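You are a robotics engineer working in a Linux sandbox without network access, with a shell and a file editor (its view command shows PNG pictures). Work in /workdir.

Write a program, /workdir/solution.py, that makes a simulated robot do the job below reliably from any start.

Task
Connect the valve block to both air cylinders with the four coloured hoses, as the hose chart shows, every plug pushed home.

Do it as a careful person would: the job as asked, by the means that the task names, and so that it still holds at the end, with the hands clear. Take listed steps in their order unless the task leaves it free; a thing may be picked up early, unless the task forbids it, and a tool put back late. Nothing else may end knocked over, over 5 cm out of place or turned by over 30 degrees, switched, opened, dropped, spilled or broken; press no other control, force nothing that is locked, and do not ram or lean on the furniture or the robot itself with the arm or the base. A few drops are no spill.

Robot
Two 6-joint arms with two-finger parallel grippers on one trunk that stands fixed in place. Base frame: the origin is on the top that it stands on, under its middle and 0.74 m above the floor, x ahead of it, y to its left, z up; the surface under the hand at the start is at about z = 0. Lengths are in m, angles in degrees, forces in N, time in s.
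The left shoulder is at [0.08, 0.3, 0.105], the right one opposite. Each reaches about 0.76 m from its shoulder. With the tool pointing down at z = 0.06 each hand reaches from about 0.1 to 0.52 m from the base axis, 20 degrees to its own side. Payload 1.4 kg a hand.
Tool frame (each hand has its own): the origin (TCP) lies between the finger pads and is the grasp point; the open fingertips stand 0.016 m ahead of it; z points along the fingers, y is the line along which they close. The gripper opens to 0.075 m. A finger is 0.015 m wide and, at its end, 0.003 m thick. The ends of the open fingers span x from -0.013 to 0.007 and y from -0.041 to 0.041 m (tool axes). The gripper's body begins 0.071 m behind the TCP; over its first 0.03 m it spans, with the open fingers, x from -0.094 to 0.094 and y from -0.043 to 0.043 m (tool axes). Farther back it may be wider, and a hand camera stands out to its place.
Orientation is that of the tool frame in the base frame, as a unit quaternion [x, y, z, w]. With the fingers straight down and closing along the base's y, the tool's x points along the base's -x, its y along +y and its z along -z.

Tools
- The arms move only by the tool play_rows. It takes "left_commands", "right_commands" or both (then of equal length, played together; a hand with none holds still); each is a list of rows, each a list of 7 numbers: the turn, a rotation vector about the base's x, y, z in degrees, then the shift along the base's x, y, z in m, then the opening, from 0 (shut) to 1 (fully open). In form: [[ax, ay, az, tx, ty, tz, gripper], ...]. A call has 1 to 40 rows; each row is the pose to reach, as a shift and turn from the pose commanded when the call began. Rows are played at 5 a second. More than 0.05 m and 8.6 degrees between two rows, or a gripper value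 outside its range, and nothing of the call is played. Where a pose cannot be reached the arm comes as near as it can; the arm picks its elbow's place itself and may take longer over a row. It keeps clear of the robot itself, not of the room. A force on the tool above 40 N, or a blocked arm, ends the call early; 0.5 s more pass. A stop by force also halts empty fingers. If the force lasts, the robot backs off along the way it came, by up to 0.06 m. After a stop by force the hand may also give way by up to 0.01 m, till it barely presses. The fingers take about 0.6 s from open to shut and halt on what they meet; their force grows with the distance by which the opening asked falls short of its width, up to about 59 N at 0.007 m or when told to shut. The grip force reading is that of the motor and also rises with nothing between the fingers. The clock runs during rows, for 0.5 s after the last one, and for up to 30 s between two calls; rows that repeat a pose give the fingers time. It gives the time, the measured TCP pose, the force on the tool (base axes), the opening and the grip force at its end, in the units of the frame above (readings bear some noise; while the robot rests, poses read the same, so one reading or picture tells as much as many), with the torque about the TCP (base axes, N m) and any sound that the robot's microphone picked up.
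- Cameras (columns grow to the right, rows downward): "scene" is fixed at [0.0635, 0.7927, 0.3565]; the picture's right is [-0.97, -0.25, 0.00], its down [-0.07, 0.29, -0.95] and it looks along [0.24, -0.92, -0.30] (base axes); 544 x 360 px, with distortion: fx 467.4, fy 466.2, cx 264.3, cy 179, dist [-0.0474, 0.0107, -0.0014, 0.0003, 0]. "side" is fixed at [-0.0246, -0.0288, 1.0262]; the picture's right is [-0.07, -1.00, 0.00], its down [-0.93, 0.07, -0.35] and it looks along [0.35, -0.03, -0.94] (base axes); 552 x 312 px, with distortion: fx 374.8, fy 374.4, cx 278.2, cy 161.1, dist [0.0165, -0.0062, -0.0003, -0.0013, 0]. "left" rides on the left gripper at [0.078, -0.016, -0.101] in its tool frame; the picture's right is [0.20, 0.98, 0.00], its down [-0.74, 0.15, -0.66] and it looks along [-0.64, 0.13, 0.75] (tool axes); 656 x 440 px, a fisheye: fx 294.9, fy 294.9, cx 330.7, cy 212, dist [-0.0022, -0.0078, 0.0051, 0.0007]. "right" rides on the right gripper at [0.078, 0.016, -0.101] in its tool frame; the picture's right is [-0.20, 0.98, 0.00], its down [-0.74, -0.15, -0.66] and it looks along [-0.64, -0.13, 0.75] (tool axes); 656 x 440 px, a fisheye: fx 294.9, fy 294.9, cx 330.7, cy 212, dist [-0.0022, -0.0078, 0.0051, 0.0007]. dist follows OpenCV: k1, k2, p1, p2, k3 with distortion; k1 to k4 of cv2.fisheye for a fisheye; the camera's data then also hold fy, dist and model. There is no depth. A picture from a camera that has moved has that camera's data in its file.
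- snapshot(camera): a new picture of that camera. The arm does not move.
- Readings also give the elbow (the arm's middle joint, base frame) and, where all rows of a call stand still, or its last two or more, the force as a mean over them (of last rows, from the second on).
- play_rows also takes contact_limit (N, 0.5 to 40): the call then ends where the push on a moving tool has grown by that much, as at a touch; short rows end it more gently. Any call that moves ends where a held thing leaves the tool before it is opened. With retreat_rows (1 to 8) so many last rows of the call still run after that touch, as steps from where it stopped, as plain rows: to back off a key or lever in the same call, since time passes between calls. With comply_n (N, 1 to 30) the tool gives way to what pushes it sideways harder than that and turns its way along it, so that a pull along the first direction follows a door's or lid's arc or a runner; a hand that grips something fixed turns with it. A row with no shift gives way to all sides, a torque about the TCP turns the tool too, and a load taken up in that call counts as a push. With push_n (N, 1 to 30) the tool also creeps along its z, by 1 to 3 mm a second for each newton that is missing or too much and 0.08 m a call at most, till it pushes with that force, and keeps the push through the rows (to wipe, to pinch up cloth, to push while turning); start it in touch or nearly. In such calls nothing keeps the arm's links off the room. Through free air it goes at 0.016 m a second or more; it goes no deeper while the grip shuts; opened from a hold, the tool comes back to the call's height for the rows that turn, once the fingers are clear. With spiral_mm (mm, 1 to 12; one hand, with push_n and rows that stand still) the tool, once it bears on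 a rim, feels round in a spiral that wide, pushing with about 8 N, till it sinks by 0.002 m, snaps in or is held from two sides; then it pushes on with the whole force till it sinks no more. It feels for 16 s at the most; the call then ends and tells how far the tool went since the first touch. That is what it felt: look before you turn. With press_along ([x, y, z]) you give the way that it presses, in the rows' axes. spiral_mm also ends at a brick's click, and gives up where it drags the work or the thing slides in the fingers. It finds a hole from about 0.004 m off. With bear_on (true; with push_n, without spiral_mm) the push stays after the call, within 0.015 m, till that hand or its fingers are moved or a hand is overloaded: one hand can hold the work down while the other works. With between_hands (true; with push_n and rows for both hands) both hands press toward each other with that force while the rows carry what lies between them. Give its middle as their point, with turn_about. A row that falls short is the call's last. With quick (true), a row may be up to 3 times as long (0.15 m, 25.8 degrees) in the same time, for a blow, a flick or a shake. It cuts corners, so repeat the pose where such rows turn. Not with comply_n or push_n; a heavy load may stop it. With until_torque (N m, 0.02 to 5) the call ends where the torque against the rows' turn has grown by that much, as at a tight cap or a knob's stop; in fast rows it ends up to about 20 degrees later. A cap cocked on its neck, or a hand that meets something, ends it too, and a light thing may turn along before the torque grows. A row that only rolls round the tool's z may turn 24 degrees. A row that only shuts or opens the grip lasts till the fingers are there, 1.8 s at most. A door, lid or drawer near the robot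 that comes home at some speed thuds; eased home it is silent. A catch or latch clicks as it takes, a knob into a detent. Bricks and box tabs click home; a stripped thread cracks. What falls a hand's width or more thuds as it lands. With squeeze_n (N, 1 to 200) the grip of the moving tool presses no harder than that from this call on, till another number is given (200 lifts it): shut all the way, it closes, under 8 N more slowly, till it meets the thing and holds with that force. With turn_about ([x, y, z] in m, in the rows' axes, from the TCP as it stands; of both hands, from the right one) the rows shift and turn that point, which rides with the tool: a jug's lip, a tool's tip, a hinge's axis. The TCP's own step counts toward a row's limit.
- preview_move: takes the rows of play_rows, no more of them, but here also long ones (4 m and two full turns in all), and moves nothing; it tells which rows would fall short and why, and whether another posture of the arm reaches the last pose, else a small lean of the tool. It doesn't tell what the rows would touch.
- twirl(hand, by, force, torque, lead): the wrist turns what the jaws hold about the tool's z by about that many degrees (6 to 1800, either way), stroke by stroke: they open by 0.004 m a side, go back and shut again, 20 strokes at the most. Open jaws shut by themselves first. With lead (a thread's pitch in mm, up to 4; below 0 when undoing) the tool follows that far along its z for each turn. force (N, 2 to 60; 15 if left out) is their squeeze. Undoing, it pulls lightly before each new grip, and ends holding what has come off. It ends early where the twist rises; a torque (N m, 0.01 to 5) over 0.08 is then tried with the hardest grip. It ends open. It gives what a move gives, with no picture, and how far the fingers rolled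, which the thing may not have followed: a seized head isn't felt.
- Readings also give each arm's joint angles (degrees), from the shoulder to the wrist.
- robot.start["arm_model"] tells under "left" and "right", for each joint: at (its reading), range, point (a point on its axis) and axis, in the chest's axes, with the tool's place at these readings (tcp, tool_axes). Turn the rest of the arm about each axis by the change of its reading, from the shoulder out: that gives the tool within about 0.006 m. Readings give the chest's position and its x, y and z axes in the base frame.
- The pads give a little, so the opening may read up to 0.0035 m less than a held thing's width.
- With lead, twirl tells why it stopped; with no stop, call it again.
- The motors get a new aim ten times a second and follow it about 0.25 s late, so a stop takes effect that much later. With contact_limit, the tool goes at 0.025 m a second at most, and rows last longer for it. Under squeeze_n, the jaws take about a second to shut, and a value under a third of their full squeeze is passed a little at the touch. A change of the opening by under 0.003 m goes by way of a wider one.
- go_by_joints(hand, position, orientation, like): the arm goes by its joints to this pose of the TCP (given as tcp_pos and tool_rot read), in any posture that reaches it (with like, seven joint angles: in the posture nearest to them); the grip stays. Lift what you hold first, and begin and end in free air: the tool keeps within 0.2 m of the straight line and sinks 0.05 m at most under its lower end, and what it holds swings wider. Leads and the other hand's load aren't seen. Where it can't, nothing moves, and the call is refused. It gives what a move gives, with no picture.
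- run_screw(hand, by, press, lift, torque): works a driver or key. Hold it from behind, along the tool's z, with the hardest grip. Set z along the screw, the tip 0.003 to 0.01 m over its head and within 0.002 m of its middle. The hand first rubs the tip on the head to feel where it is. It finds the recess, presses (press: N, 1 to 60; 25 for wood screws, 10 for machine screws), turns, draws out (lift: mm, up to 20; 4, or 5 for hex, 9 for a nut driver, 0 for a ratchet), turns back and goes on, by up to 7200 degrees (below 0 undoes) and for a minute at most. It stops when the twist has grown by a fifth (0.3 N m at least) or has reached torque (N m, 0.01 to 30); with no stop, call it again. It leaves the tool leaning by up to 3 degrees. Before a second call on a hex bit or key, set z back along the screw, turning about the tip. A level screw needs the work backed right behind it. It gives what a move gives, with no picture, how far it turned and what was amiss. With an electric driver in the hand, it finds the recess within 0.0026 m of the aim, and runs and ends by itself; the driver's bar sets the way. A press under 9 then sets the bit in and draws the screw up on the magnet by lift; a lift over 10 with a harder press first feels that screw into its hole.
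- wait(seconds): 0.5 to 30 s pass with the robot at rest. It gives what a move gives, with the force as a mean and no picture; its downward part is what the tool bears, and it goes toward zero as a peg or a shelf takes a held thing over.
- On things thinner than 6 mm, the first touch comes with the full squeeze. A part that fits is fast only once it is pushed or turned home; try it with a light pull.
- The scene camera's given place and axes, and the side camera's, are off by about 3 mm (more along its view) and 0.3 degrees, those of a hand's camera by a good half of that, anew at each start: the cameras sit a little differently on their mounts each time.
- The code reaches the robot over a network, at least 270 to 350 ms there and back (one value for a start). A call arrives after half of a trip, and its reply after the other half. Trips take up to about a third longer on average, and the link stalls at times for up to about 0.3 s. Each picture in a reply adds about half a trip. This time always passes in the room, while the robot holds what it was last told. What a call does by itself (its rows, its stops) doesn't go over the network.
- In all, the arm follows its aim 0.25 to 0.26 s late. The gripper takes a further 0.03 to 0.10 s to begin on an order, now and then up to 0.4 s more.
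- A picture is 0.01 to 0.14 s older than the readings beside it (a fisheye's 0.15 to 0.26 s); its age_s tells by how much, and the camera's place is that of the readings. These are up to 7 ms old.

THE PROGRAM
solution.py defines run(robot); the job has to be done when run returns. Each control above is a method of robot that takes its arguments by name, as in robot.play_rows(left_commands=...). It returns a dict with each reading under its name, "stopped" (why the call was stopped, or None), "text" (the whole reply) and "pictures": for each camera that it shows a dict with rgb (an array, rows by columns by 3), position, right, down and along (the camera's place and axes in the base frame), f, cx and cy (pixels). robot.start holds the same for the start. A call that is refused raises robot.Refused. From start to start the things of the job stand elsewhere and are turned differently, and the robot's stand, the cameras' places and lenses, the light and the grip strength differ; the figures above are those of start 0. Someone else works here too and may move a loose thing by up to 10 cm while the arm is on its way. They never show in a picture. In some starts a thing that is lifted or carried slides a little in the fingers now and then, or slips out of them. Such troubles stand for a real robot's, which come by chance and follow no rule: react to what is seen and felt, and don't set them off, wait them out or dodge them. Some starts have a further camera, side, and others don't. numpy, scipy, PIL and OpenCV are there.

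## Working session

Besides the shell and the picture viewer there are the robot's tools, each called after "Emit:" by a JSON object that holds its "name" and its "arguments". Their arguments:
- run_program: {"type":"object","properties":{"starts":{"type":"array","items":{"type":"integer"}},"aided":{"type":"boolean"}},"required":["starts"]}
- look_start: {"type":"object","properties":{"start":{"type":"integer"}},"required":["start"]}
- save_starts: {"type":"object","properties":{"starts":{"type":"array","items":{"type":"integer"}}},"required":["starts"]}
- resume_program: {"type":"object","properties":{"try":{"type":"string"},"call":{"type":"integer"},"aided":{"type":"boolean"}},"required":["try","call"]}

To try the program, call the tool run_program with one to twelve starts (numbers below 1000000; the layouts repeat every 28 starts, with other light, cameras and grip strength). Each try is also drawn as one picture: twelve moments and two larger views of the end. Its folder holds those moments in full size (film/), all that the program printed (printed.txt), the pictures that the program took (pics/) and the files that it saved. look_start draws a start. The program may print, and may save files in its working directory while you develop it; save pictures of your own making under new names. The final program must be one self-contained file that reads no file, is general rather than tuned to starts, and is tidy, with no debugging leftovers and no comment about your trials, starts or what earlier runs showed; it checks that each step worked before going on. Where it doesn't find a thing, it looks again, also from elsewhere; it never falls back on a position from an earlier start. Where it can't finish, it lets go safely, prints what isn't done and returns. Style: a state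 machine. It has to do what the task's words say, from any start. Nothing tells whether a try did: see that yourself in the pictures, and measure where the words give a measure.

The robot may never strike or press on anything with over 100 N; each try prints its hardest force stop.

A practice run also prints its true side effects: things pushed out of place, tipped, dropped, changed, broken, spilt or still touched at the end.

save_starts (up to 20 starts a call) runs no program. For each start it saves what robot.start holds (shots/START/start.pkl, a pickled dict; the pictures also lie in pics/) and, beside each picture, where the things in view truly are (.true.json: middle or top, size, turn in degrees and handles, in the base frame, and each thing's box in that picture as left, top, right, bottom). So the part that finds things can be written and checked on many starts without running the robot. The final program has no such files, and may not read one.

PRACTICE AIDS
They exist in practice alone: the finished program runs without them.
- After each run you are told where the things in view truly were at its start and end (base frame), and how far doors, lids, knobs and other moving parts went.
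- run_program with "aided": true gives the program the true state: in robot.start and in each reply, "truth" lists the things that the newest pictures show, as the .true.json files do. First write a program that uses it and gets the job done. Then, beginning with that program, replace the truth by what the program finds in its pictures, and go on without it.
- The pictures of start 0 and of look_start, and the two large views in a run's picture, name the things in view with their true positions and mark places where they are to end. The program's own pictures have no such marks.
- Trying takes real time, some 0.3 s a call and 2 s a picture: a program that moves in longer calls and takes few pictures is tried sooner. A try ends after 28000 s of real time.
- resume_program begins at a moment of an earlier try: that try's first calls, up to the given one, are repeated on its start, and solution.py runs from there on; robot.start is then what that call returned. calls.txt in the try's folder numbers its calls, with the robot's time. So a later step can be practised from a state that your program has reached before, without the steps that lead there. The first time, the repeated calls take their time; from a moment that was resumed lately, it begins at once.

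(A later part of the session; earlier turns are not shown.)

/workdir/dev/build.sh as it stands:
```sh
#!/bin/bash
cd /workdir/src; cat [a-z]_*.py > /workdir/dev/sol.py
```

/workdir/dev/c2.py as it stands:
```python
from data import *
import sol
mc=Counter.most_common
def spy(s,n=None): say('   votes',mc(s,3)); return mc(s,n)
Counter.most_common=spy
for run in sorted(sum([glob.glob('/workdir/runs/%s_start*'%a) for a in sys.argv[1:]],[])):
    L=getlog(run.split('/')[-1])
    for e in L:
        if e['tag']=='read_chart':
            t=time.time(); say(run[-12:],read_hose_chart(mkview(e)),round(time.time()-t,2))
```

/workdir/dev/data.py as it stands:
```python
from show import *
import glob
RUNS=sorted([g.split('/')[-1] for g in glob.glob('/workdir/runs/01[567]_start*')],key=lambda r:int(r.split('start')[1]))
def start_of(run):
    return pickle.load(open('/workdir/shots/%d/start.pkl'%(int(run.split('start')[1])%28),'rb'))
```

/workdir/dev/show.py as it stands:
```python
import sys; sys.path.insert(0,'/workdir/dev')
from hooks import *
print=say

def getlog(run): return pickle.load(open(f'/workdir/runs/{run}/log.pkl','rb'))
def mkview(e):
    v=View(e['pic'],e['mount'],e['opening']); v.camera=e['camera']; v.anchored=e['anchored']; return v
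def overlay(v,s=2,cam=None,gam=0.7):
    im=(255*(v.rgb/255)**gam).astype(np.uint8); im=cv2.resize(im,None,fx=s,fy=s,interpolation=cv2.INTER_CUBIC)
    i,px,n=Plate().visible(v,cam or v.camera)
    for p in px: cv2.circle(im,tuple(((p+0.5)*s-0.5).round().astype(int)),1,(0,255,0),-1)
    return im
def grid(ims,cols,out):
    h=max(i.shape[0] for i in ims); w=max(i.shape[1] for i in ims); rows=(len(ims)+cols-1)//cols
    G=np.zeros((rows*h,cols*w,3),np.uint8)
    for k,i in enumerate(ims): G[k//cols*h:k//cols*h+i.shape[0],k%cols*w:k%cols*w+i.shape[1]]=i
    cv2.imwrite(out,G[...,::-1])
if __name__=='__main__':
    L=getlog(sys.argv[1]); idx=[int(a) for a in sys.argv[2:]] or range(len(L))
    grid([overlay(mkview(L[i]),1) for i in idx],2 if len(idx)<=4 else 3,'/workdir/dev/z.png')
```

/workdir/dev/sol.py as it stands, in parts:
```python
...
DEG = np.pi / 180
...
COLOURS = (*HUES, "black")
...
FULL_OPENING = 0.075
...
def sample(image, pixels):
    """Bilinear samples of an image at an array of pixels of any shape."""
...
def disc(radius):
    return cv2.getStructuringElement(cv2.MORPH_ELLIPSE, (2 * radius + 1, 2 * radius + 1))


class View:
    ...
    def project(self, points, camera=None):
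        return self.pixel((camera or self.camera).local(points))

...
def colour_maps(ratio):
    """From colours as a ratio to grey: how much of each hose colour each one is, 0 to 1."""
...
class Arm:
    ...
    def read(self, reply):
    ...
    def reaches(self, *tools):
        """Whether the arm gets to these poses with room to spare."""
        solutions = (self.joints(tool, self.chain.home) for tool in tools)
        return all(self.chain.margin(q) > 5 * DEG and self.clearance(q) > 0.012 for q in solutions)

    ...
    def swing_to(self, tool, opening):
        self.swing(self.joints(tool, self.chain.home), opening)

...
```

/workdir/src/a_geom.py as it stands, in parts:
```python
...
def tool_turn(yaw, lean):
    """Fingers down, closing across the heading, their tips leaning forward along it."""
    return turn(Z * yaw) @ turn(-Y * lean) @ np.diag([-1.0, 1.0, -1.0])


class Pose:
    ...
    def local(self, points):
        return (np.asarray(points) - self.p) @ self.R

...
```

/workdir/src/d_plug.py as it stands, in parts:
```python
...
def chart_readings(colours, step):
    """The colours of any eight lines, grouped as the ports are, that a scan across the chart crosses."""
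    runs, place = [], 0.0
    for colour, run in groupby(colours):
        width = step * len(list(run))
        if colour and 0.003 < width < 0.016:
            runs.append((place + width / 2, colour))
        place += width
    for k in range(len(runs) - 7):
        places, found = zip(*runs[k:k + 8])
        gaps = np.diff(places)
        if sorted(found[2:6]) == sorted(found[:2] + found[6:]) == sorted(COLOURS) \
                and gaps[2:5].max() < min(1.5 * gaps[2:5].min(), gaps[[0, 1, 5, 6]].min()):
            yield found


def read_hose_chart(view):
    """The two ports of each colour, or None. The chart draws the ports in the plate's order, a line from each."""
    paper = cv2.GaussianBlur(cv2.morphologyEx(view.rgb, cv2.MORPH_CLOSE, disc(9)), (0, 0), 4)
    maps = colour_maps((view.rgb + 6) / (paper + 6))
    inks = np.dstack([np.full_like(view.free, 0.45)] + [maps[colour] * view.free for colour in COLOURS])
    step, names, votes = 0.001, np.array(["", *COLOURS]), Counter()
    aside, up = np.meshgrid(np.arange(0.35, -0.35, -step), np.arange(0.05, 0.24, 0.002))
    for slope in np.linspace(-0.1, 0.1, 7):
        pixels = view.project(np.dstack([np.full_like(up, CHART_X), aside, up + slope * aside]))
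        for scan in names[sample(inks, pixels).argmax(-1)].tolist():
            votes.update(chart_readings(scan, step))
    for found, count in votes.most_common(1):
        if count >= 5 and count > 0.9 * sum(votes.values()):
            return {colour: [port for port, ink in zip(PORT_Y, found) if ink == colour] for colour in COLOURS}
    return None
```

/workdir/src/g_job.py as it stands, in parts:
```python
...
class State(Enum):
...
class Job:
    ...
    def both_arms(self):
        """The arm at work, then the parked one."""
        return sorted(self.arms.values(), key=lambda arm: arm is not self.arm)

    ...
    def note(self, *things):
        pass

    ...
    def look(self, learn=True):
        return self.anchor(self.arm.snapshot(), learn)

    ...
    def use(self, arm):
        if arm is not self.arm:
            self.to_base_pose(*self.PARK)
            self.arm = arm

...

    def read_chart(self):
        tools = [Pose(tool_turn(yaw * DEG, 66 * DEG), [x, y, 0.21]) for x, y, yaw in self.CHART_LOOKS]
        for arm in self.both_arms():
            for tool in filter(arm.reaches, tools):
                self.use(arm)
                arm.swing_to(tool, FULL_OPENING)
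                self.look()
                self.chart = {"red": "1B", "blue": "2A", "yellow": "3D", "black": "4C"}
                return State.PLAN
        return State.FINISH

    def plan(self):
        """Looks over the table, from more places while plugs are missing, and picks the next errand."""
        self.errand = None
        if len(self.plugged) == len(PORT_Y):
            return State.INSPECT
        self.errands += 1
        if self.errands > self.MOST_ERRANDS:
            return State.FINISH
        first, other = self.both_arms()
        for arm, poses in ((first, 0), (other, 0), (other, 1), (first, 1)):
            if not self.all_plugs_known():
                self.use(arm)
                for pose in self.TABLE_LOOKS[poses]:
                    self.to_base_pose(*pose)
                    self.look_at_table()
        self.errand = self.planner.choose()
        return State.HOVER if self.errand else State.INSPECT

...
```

```bash
cd /workdir/dev && cat > c3.py <<'E'
from data import *
ims=[]
for run in sys.argv[1:]:
    for e in getlog(run):
        if e['tag']!='read_chart': continue
        view=mkview(e)
        paper = cv2.GaussianBlur(cv2.morphologyEx(view.rgb, cv2.MORPH_CLOSE, disc(9)), (0, 0), 4)
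        maps = colour_maps((view.rgb + 6) / (paper + 6))
        inks = np.dstack([np.full_like(view.free, 0.45)] + [maps[colour] * view.free for colour in COLOURS])
        aside, up = np.meshgrid(np.arange(0.35, -0.35, -0.001), np.arange(0.24, 0.05, -0.001))
        px = view.project(np.dstack([np.full_like(up, CHART_X), aside, up]))
        ims.append(sample(view.rgb,px).astype(np.uint8))
        ims.append(np.array([[255,255,255],[255,0,0],[230,200,0],[0,0,255],[0,0,0]],np.uint8)[sample(inks,px).argmax(-1)])
grid(ims,2,'z.png')
E
python3 c3.py 025_start4 025_start2 025_start6
```

```text
(no output)
```

View /workdir/dev/z.png

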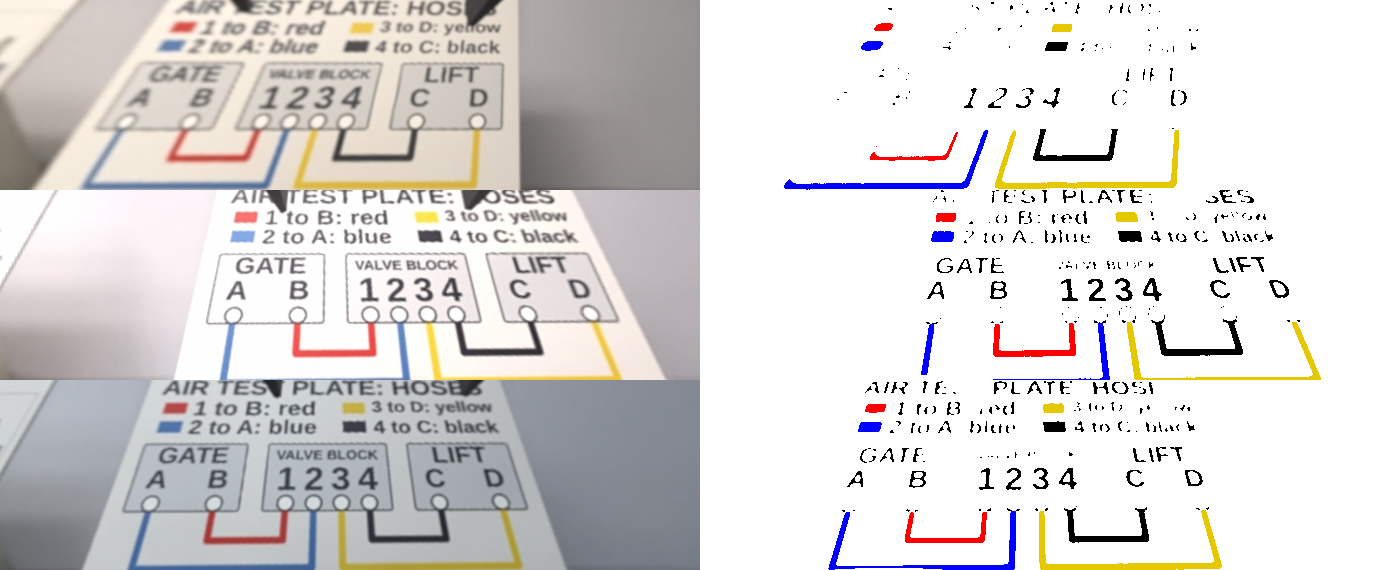

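```bash
cd /workdir && python3 - <<'E'
p='/workdir/src/d_plug.py'; s=open(p).read()
s=s.replace('''    inks = np.dstack([np.full_like(view.free, 0.45)] + [maps[colour] * view.free for colour in COLOURS])
''','''    maps["black"] *= 0.5
    inks = np.dstack([np.full_like(view.free, 0.2)] + [maps[colour] * view.free for colour in COLOURS])
''').replace("0.003 < width < 0.016","0.004 < width < 0.02")
open(p,'w').write(s)
p='/workdir/src/g_job.py'; s=open(p).read()
old=s[s.index("    def read_chart(self):"):s.index("    def plan(self):")]
new='''    def read_chart(self):
        for x, y, yaw in self.CHART_LOOKS:
            tool = Pose(tool_turn(yaw * DEG, 57 * DEG), [x, y, 0.2])
            arm = next((arm for arm in self.both_arms() if arm.reaches(tool)), None)
            if arm:
                self.use(arm)
                arm.swing_to(tool, FULL_OPENING)
                self.chart = read_hose_chart(self.look())
                self.note("chart", self.chart)
            if self.chart:
                return State.PLAN
        return State.FINISH

'''
s=s.replace(old,new)
open(p,'w').write(s)
p='/workdir/src/d_plug.py'; s=open(p).read()
s=s.replace('''The two ports of each colour, or None. The chart''','''The two ports of each colour, if legible. The chart''').replace('''if ink == colour] for colour in COLOURS}
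    return None''','''if ink == colour] for colour in COLOURS}
    return {}''')
open(p,'w').write(s)
E
bash dev/build.sh; cd dev; python3 c2.py 025
```

```text
   votes [(('blue', 'red', 'red', 'blue', 'yellow', 'black', 'black', 'yellow'), 35)]
s/025_start0 {'red': ['B', '1'], 'yellow': ['3', 'D'], 'blue': ['A', '2'], 'black': ['4', 'C']} 0.32
   votes [(('blue', 'red', 'red', 'blue', 'yellow', 'black', 'black', 'yellow'), 37)]
/025_start11 {'red': ['B', '1'], 'yellow': ['3', 'D'], 'blue': ['A', '2'], 'black': ['4', 'C']} 0.28
   votes [(('blue', 'red', 'red', 'blue', 'yellow', 'black', 'black', 'yellow'), 34)]
/025_start16 {'red': ['B', '1'], 'yellow': ['3', 'D'], 'blue': ['A', '2'], 'black': ['4', 'C']} 0.28
   votes [(('blue', 'red', 'red', 'blue', 'yellow', 'black', 'black', 'yellow'), 38)]
s/025_start2 {'red': ['B', '1'], 'yellow': ['3', 'D'], 'blue': ['A', '2'], 'black': ['4', 'C']} 0.28
   votes [(('blue', 'red', 'red', 'blue', 'yellow', 'black', 'black', 'yellow'), 35)]
s/025_start4 {'red': ['B', '1'], 'yellow': ['3', 'D'], 'blue': ['A', '2'], 'black': ['4', 'C']} 0.28
   votes [(('blue', 'red', 'red', 'blue', 'yellow', 'black', 'black', 'yellow'), 38)]
s/025_start6 {'red': ['B', '1'], 'yellow': ['3', 'D'], 'blue': ['A', '2'], 'black': ['4', 'C']} 0.28
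```

```bash
cd /workdir && python3 dev/lg.py 025_start6 025_start11 025_start16 025_start0 025_start2
```

```text
== 025_start6
right bla(-86,-121,-25|0.74) 20/4/0 -> C c16 L5
left bla(-50,-49,1|0.77) 20/4/0 -> 4 c53 L16
left blu(-84,29,-2|0.70) 20/4/0 -> 2 c85 L25; port 2 0.98 12.0
left blu(-81,117,13|0.82) 20/4/0 -> A c113 L32
left yel(-76,73,-12|0.94) 20/4/0 -> ([-110,-120],0) c138 L39
right yel(-92,93,39|0.92) 20/4/0 -> 3 c156 L44; tip [-0.8,1.8,0.1]; tip [7.8,-0.3,-0.7]
right yel(-108,-118,-35|0.97) 20/4/0 -> D c192 L54
right red(-81,-174,14|0.98) 20/4/0 -> ([-150,0],0) c217 L61; down [6.2,3.9,9.7]; EXC grasp Lost
right red(-81,-173,13|0.72) 15/4/0 -> ([-140,30],0) c225 L63; down [4.3,1.5,9.4]; EXC grasp Lost
right red(-81,-173,13|0.72) 26/4/0 -> ([-140,30],0) c233 L65; down [8.3,4.0,9.1]; EXC grasp Lost
right red(-80,-173,12|0.81) 6/4/0 -> ([-130,30],0) c241 L67; down [2.4,0.6,5.8]
left red(-125,33,24|0.96) 20/4/0 -> B c259 L72; first fit 0.84 [0.2,0.4,11.5] 3.7; tip [1.4,-1.0,0.3]; tip [10.0,0.2,-2.1]; push 14 17.0 False; ## 283 646.1 stopped in row 4 (left hand): the arm was blocked (hand on som; slipped 13.6; EXC push_home Lost; port B 0.97 10.6; first fit 0.84 [0.2,0.1,9.1] 5.5; push 14 16.0 False; ## 295 668.8 stopped in row 4 (left hand): the arm was blocked (hand on som; slipped 13.5; EXC push_home Lost
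left red(-153,-143,-89|0.83) 20/4/0 -> 1 c303 L85; port 2 0.97 12.2
== 025_start11
right blu(-115,13,-2|0.97) 20/4/0 -> 2 c18 L5; down [0.3,2.0,0.3]
left blu(-107,107,27|0.98) 20/4/0 -> A c50 L14
left red(-62,-80,5|0.97) 20/4/0 -> B c78 L21; tip [3.1,0.3,-0.3]; tip [7.6,0.3,-0.6]
right bla(-42,-33,-1|0.79) 20/4/0 -> C c122 L36; down [-1.0,2.0,-0.7]
left red(-77,-102,-60|0.95) 20/4/0 -> 1 c150 L43; hover None; EXC hover Lost
left red(-138,-126,-94|0.91) 20/4/0 -> ([-200,70],0) c158 L46
right bla(-34,44,40|0.58) 20/55/0 -> ([-90,100],0) c177 L51; grip 3.4
left red(-193,72,-51|0.82) 20/4/0 -> 1 c196 L56; down [-0.6,-0.7,2.3]; tip [1.5,1.8,0.0]; tip [9.7,0.8,-1.6]; push 14 18.3 False; push 18 20.6 True; port 1 0.97 12.2
left bla(-125,38,-6|0.90) 20/4/0 -> 4 c226 L64
left yel(-75,195,-4|0.56) 20/4/0 -> ([-120,-10],0) c254 L71; down [3.1,0.0,0.1]; held back [13.9,24.6,-1.7]; EXC lay_down Lost
left yel(-91,216,34|0.84) 20/4/0 -> ([-90,70],0) c272 L76
right yel(-83,10,-40|0.98) 20/4/0 -> D c290 L81; grip 0.0; EXC grasp Lost
right yel(-79,43,-13|0.98) 20/4/0 -> D c311 L87; down [2.5,3.8,13.0]; EXC grasp Lost
right yel(-82,40,-9|0.99) 15/4/0 -> D c320 L89; down [-0.7,-0.2,8.8]; EXC grasp Lost
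right yel(-82,40,-9|0.99) 26/4/0 -> D c328 L91; down [1.7,4.3,4.2]; first fit 0.79 [7.4,-0.1,12.4] 0.6; held 0.86 [-0.1,0.0,0.0,0.2,-0.1,1.5]
right yel(-100,41,71|0.89) 26/4/0 -> 3 c358 L100; down [3.8,4.3,4.6]; first fit 0.81 [4.4,-0.0,14.3] -3.6; tip [1.8,0.8,1.0]; tip [10.0,-0.5,-1.9]; port 1 0.99 11.4
== 025_start16
right bla(-109,-38,-7|0.70) 20/4/0 -> 4 c16 L5
right red(-56,-166,0|0.98) 20/4/0 -> ([-90,-200],0) c45 L14
right bla(-105,-140,-36|0.91) 20/4/0 -> C c63 L19; grip 14.2; first fit 0.92 [-0.3,-0.5,10.8] 2.1; tip [2.3,1.1,0.2]; tip [2.3,0.4,-0.2]; tip [10.4,-0.4,-2.2]
left yel(-50,233,15|0.73) 20/4/0 -> ([-90,260],0) c97 L28
left blu(-67,3,-9|0.83) 20/4/0 -> A c116 L33
left blu(-96,-11,-63|0.79) 20/4/0 -> 2 c146 L42; push 14 17.0 False; ## 166 390.0 stopped in row 4 (left hand): the arm was blocked (hand on som; slipped 13.8; EXC push_home Lost; port 2 0.94 11.0; first fit 0.75 [1.9,-0.5,13.8] 7.1
right red(-93,-203,1|0.93) 20/4/0 -> ([-140,30],0) c188 L54
left red(-138,30,24|0.89) 20/4/0 -> B c207 L59; tip [1.3,-2.6,-0.4]; tip [10.1,0.4,-1.5]; port B 0.97 12.4
left red(-157,-140,-85|0.78) 20/4/0 -> 1 c243 L69; down [-0.5,-3.2,0.9]; held back [9.1,-9.9,9.9]; EXC align Lost
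left red(-71,46,-22|0.82) 20/4/0 -> 1 c261 L74; down [2.4,0.6,0.0]
left yel(-91,261,1|0.76) 20/4/0 -> ([-140,30],0) c286 L81
left yel(-131,237,37|1.00) 20/4/0 -> ([-90,90],0) c304 L86
right yel(-142,34,-20|0.97) 20/4/0 -> D c322 L91
right yel(-116,84,80|0.85) 20/4/0 -> 3 c352 L100; first fit 0.60 [2.1,-1.0,10.4] -4.7; tip [3.0,0.2,0.4]; tip [11.6,-1.4,-0.9]; port B 0.96 12.2
== 025_start0
right bla(-52,-28,-7|0.61) 20/4/0 -> 4 c16 L5
right bla(-56,-112,2|0.64) 20/4/0 -> C c44 L12
right blu(-86,13,-13|0.81) 20/4/0 -> 2 c72 L19
left blu(-58,93,2|0.96) 20/4/0 -> A c101 L28; held 0.50 [-0.2,-0.0,-0.0,0.0,0.0,0.1]
right red(-178,-147,13|0.95) 20/4/0 -> ([-110,60],0) c127 L35
right red(-159,-180,-63|0.91) 20/4/0 -> 1 c146 L40; first fit 0.93 [-0.7,-0.5,12.0] 0.9
left red(-89,101,9|0.87) 20/4/0 -> B c175 L49
left yel(-174,192,-31|0.94) 20/4/0 -> ([-180,-30],0) c204 L56
right yel(-177,183,42|0.98) 20/4/0 -> 3 c222 L61; push 14 15.2 False; push 18 17.2 False; push 22 18.2 False; pull 7.5; port 3 0.98 11.4; first fit 0.90 [1.0,-0.1,12.8] 5.7; push 14 16.1 False; push 18 18.7 True
right yel(-174,-49,-31|1.00) 20/4/0 -> D c272 L73; port D 0.97 12.4
== 025_start2
right bla(-117,-104,-10|0.89) 20/4/0 -> C c16 L5; grip 14.0; tip [0.8,1.4,-0.2]; tip [9.3,-0.3,-1.3]
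right bla(-104,-24,34|0.78) 20/4/0 -> 4 c49 L15; tip [0.3,2.3,-0.6]; tip [8.9,-0.4,-1.1]
right blu(-79,54,12|0.99) 20/4/0 -> 2 c80 L23
left yel(-39,222,3|0.86) 20/4/0 -> ([-90,250],0) c115 L34
left blu(-90,134,27|0.96) 20/4/0 -> A c133 L39
right red(-174,-180,35|0.89) 6/4/0 -> ([-130,50],0) c161 L46; NOANCHOR 46 27 0.75; NOANCHOR 47 0 0.0; NOANCHOR 48 0 0.0
right red(-137,-186,-49|0.95) 20/4/0 -> ([-130,0],0) c180 L51
left red(-128,53,0|0.91) 20/4/0 -> B c198 L56; tip [1.7,-2.0,-0.2]; tip [9.5,0.5,-1.6]
left red(-120,-5,-48|0.87) 20/4/0 -> 1 c235 L66
left yel(-94,252,-1|0.81) 20/4/0 -> ([-100,30],0) c260 L73
left yel(-100,243,40|0.86) 20/4/0 -> ([-210,80],0) c278 L78
right yel(-140,32,23|0.99) 20/4/0 -> ([-150,-200],0) c296 L83
right yel(-211,39,65|0.85) 20/4/0 -> 3 c315 L88; down [1.1,0.1,2.9]; tip [2.3,-0.4,0.1]; tip [10.9,-0.8,-2.0]; push 14 18.6 False; ## 338 793.0 stopped in row 4 (right hand): the arm was blocked (hand on so; slipped 13.4; EXC push_home Lost; port 3 0.98 11.0; first fit 0.71 [0.1,-0.0,11.7] 4.4; push 14 18.3 False; push 18 21.0 True
right yel(-143,-198,-65|0.99) 20/4/0 -> D c360 L101; NOANCHOR 104 90 0.59
```

```bash
cd /workdir/dev && cat > s1.py <<'E'
from data import *
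# seated plugs: truth through time, in the plate frame of the last calibration
for run in sys.argv[1:]:
    L=getlog(run); P=L[-1]['plate']; seen={}
    for k,e in enumerate(L):
        for t in e['truth'] or []:
            if 'plug' not in t['name']: continue
            c=P.local(np.array(t['centre']))
            for port,y in PORT_Y.items():
                if abs(c[1]-y)<0.004 and abs(c[2]-PORT_Z)<0.004 and c[0]>-0.02 and port in e['plugged']:
                    v=(round(c[0]*1000,1),t['centre'][2],t['yaw'],t['tilt'])
                    l=seen.setdefault(port,[])
                    if not l or l[-1][1:]!=v: l.append((k,)+v)
    say('==',run)
    for port in seen: say(port,' '.join('L%d:%.1f/z%.0f/%d/%d'%(k,x,z*1000,yw,tl) for k,x,z,yw,tl in seen[port][:9]))
E
python3 s1.py 025_start11 025_start6 025_start0
```

```text
== 025_start11
== 025_start6
== 025_start0
```

```bash
cd /workdir/dev && python3 - <<'E'
from data import *
L=getlog('025_start11'); 
for k in (20,60,len(L)-1):
    e=L[k]; say(k,e['tag'],e['plugged'],e['call'],[(t['name'],t['centre'],t.get('tilt')) for t in e['truth'] if 'plug' in t['name']])
E
ls /workdir/runs/025_start11 /workdir/runs/025_start11/pics | head -30; tail -5 /workdir/runs/025_start11/calls.txt | cut -c1-300
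```

```text
20 check_port {'2': 'blue', 'A': 'blue'} 78 [('yellow hose plug', [0.357, 0.279, 0.008], 90), ('yellow hose plug', [0.337, 0.202, 0.008], 90), ('blue hose plug', [0.398, 0.235, 0.036], 91), ('blue hose plug', [0.397, 0.028, 0.036], 91), ('black hose plug', [0.368, 0.056, 0.008], 90), ('black hose plug', [0.367, -0.024, 0.008], 90), ('red hose plug', [0.347, -0.069, 0.008], 90), ('red hose plug', [0.352, -0.149, 0.008], 90)]
60 align {'2': 'blue', 'A': 'blue', 'B': 'red', 'C': 'black'} 211 [('yellow hose plug', [0.357, 0.279, 0.008], 90), ('yellow hose plug', [0.337, 0.202, 0.008], 90), ('blue hose plug', [0.398, 0.235, 0.036], 91), ('blue hose plug', [0.397, 0.028, 0.036], 90), ('black hose plug', [0.286, 0.045, 0.008], 87), ('black hose plug', [0.398, -0.135, 0.036], 91), ('red hose plug', [0.398, 0.155, 0.036], 91), ('red hose plug', [0.373, 0.064, 0.038], 90)]
114 check_port {'2': 'blue', 'A': 'blue', 'B': 'red', 'C': 'black', '1': 'red', '4': 'black', 'D': 'yellow', '3': 'yellow'} 406 [('yellow hose plug', [0.398, -0.008, 0.036], 92), ('yellow hose plug', [0.397, -0.215, 0.036], 91), ('blue hose plug', [0.397, 0.235, 0.036], 90), ('blue hose plug', [0.397, 0.028, 0.036], 90), ('black hose plug', [0.397, -0.044, 0.036], 90), ('black hose plug', [0.398, -0.135, 0.036], 91), ('red hose plug', [0.398, 0.155, 0.036], 90), ('red hose plug', [0.396, 0.064, 0.035], 92)]
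/workdir/runs/025_start11:
calls.txt
dbg.txt
film
film.png
log.pkl
pics
printed.txt
solution.py

/workdir/runs/025_start11/pics:
000_left.json
000_left.png
000_right.json
000_right.png
000_scene.json
000_scene.png
000_side.json
000_side.png
004_left.json
004_left.png
007_left.json
007_left.png
009_left.json
009_left.png
015_right.json
015_right.png
018_right.json
018_right.png
021_right.json
403 952.0 s play_rows
404 952.3 s snapshot
405 955.7 s play_rows
406 956.0 s snapshot
407 961.4 s play_rows
```

```bash
cd /workdir/dev && cat > s1.py <<'E'
from data import *
# seated plugs: truth through time
for run in sys.argv[1:]:
    L=getlog(run); P=L[-1]['plate']; seen={}
    for k,e in enumerate(L):
        for t in e['truth'] or []:
            if 'plug' not in t['name']: continue
            c=P.local(np.array(t['centre']))
            for port,y in PORT_Y.items():
                if abs(c[1]-y)<0.015 and abs(c[2]-PORT_Z)<0.006 and c[0]>-0.03 and e['plugged'].get(port)==t['name'].split()[0]:
                    v=(round(t['centre'][0]*1000),t['centre'][2],t['yaw'],t['tilt'])
                    l=seen.setdefault(port,[])
                    if not l or l[-1][1:]!=v: l.append((k,)+v)
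    say('==',run)
    for port in sorted(seen,key=lambda p:-PORT_Y[p]): say(port,' '.join('L%d:%d/z%.0f/%d/%d'%(k,x,z*1000,yw,tl) for k,x,z,yw,tl in (seen[port] if len(seen[port])<8 else seen[port][:4]+seen[port][-3:])))
E
python3 s1.py 025_start11 025_start6 025_start0 025_start16
```

```text
== 025_start11
A L20:398/z36/-91/91 L52:398/z36/-90/91 L74:398/z36/-88/90 L89:398/z36/-89/90 L94:397/z36/-89/90
B L28:398/z36/-90/91 L74:398/z36/-89/90
1 L63:396/z36/-90/90 L74:396/z36/-89/90 L83:396/z36/-89/91 L89:396/z36/-90/91 L93:396/z35/-89/92 L94:396/z36/-89/91 L102:396/z35/-89/92
2 L11:397/z36/-90/91 L53:397/z35/-92/92 L54:397/z36/-91/90 L74:397/z36/-90/92 L78:397/z36/-90/91 L94:397/z36/-89/90
3 L107:398/z36/-90/92
4 L70:397/z36/-91/90
C L42:398/z36/-90/91 L54:398/z36/-91/91 L67:398/z36/-90/91
D L97:397/z36/-90/91
== 025_start6
A L38:398/z36/-90/91 L42:398/z36/-89/90
B L79:395/z36/-90/91 L82:397/z36/-90/89
1 L91:398/z36/-90/91
2 L31:396/z36/-91/91 L35:396/z36/-90/91 L42:396/z36/-89/90
3 L51:398/z36/-90/91 L69:398/z36/-90/90
4 L22:398/z36/-90/91
C L11:397/z36/-90/91
D L60:398/z36/-90/91 L63:398/z36/-91/91 L70:398/z36/-92/89 L75:398/z36/-92/90
== 025_start0
A L34:448/z36/-90/91
B L55:448/z36/-90/91
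1 L46:448/z36/-90/91
2 L25:447/z36/-90/91
3 L67:445/z36/-90/90 L69:445/z36/-91/91 L70:447/z36/-90/89
4 L11:448/z36/-90/91
C L18:448/z36/-90/91
D L79:446/z36/-90/91
== 025_start16
A L39:398/z36/-90/91 L45:398/z36/-90/90
B L66:397/z36/-90/90
1 L80:398/z36/-90/91
2 L48:395/z36/-90/91 L50:395/z35/-88/93 L51:398/z36/-90/89 L72:398/z36/-90/90 L76:398/z36/-90/92
3 L107:398/z36/-90/89
4 L11:398/z36/-90/91
C L27:397/z36/-90/90
D L97:398/z36/-90/91
```

```bash
cd /workdir && for r in 025_start0 025_start2 025_start6 025_start11 025_start16; do echo $r; grep -E "^   (push|pull|port|rock|first)" runs/$r/dbg.txt | sed 's/mm//g; s/first fit [0-9.]* \[[^]]*\]/\npitch/' | tr -s ' ' | tr -d '\n' | sed 's/pitch/\n/g' | grep push; done
```

```text
025_start0
 -0.7 push 14 17.0 True pull 9.1 port 4 0.81 13.0 
 -0.7 push 14 16.9 True pull 9.9 port C 0.82 13.4 
 -0.3 push 14 17.5 True pull 9.4 port 2 0.98 13.0 
 -1.5 push 14 15.7 True pull 8.7 port A 0.97 13.4 
 0.9 push 14 19.0 True pull 10.8 port 1 0.98 13.2 
 -1.2 push 14 17.5 True pull 10.0 port B 0.98 13.2 
 0.2 push 14 15.2 False push 18 17.2 False push 22 18.2 False pull 7.5 port 3 0.98 11.4 
 5.7 push 14 16.1 False push 18 18.7 True pull 9.0 port 3 0.98 13.6 
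 -0.4 push 14 16.0 True pull 9.1 port D 0.97 12.4 port C 0.82 13.4 port 4 0.78 13.2 port 3 0.98 13.6 port 2 0.98 13.2 port 1 0.98 13.2 port B 0.97 13.2 port A 0.97 13.4
025_start2
 -0.6 push 14 18.0 True pull 10.3 port C 0.79 13.2 
 -0.4 push 14 18.4 True pull 10.6 port 4 0.79 13.0 
 -0.8 push 14 18.3 True pull 9.8 port 2 0.98 13.2 
 -1.3 push 14 17.0 True pull 9.7 port A 0.97 13.4 
 -2.3 push 14 19.1 True pull 12.0 port B 0.99 13.2 
 -0.8 push 14 16.3 True pull 8.9 port 1 0.98 12.8 
 0.8 push 14 18.6 False port 3 0.98 11.0 
 4.4 push 14 18.3 False push 18 21.0 True pull 11.0 port 3 0.98 13.6 
 -0.3 push 14 15.5 True pull 8.0 port D 0.95 12.8 port C 0.77 13.2 port 4 0.73 13.4 port 3 0.98 13.4 port 2 0.98 13.4 port 1 0.98 12.8 port B 0.99 13.4 port A 0.98 13.4
025_start6
 -1.0 push 14 17.2 True pull 10.2 port C 0.76 13.2 
 -0.9 push 14 17.1 True pull 8.3 port 4 0.79 13.0 
 0.4 push 14 16.9 True pull 8.0 port 2 0.98 12.0 
 -1.1 push 14 16.6 True pull 9.3 port A 0.98 13.4 
 -1.5 push 14 17.0 True pull 9.9 port 3 0.98 13.2 
 -1.0 push 14 16.9 True pull 9.9 port D 0.98 13.6 
 3.7 push 14 17.0 False port B 0.97 10.6 
 5.5 push 14 16.0 False port B 0.98 13.0 
 -1.3 push 14 18.1 True pull 10.1 port 1 0.98 13.2 port 2 0.97 12.2 port 3 0.97 13.4 port 4 0.75 13.2 port C 0.75 13.0 port D 0.98 13.4 port B 0.98 13.0 port A 0.98 13.2
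025_start11
 -0.8 push 14 18.2 True pull 9.6 port 2 0.98 12.8 
 -1.2 push 14 16.8 True pull 9.1 port A 0.97 13.2 
 -1.0 push 14 16.4 True pull 8.5 port B 0.97 13.2 
 -0.5 push 14 16.3 True pull 9.0 port C 0.78 13.4 
 -0.7 push 14 18.3 False push 18 20.6 True pull 10.1 port 1 0.97 12.2 
 -2.7 push 14 19.5 True pull 10.5 port 4 0.88 13.2 
 0.6 push 14 16.8 True pull 9.3 port D 0.97 13.4 
 -3.6 push 14 19.8 True pull 11.9 port 3 0.98 13.6 port 2 0.98 13.2 port 1 0.99 11.4 port B 0.98 13.4 port A 0.97 13.2 port 4 0.89 13.6 port C 0.79 13.6 port D 0.98 13.4
025_start16
 -0.6 push 14 17.8 True pull 10.2 port 4 0.70 13.4 
 2.1 push 14 19.4 True pull 12.0 port C 0.72 13.2 
 0.1 push 14 17.0 True pull 9.4 port A 0.94 13.6 
 0.7 push 14 17.0 False port 2 0.94 11.0 
 7.1 push 14 17.8 True pull 8.1 port 2 0.94 13.4 
 0.4 push 14 18.5 True pull 9.4 port B 0.97 12.4 
 -2.5 push 14 18.1 True pull 10.0 port 1 0.95 13.2 
 -0.5 push 14 18.1 True pull 10.9 port D 0.98 13.6 
 -4.7 push 14 20.4 True pull 12.8 port 3 0.96 13.8 port 2 0.92 13.4 port 1 0.95 13.2 port B 0.96 12.2 port A 0.93 13.6 port 4 0.71 13.4 port C 0.72 13.4 port D 0.98 13.6
```

```bash
cd /workdir/dev && python3 - <<'E'
from data import *
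L=getlog('025_start6'); M=getlog('025_start11')
grid([overlay(mkview(e),1) for e in (L[61],L[62],M[87],M[88],M[81],M[82])],2,'z.png')
E
```

```text
(no output)
```

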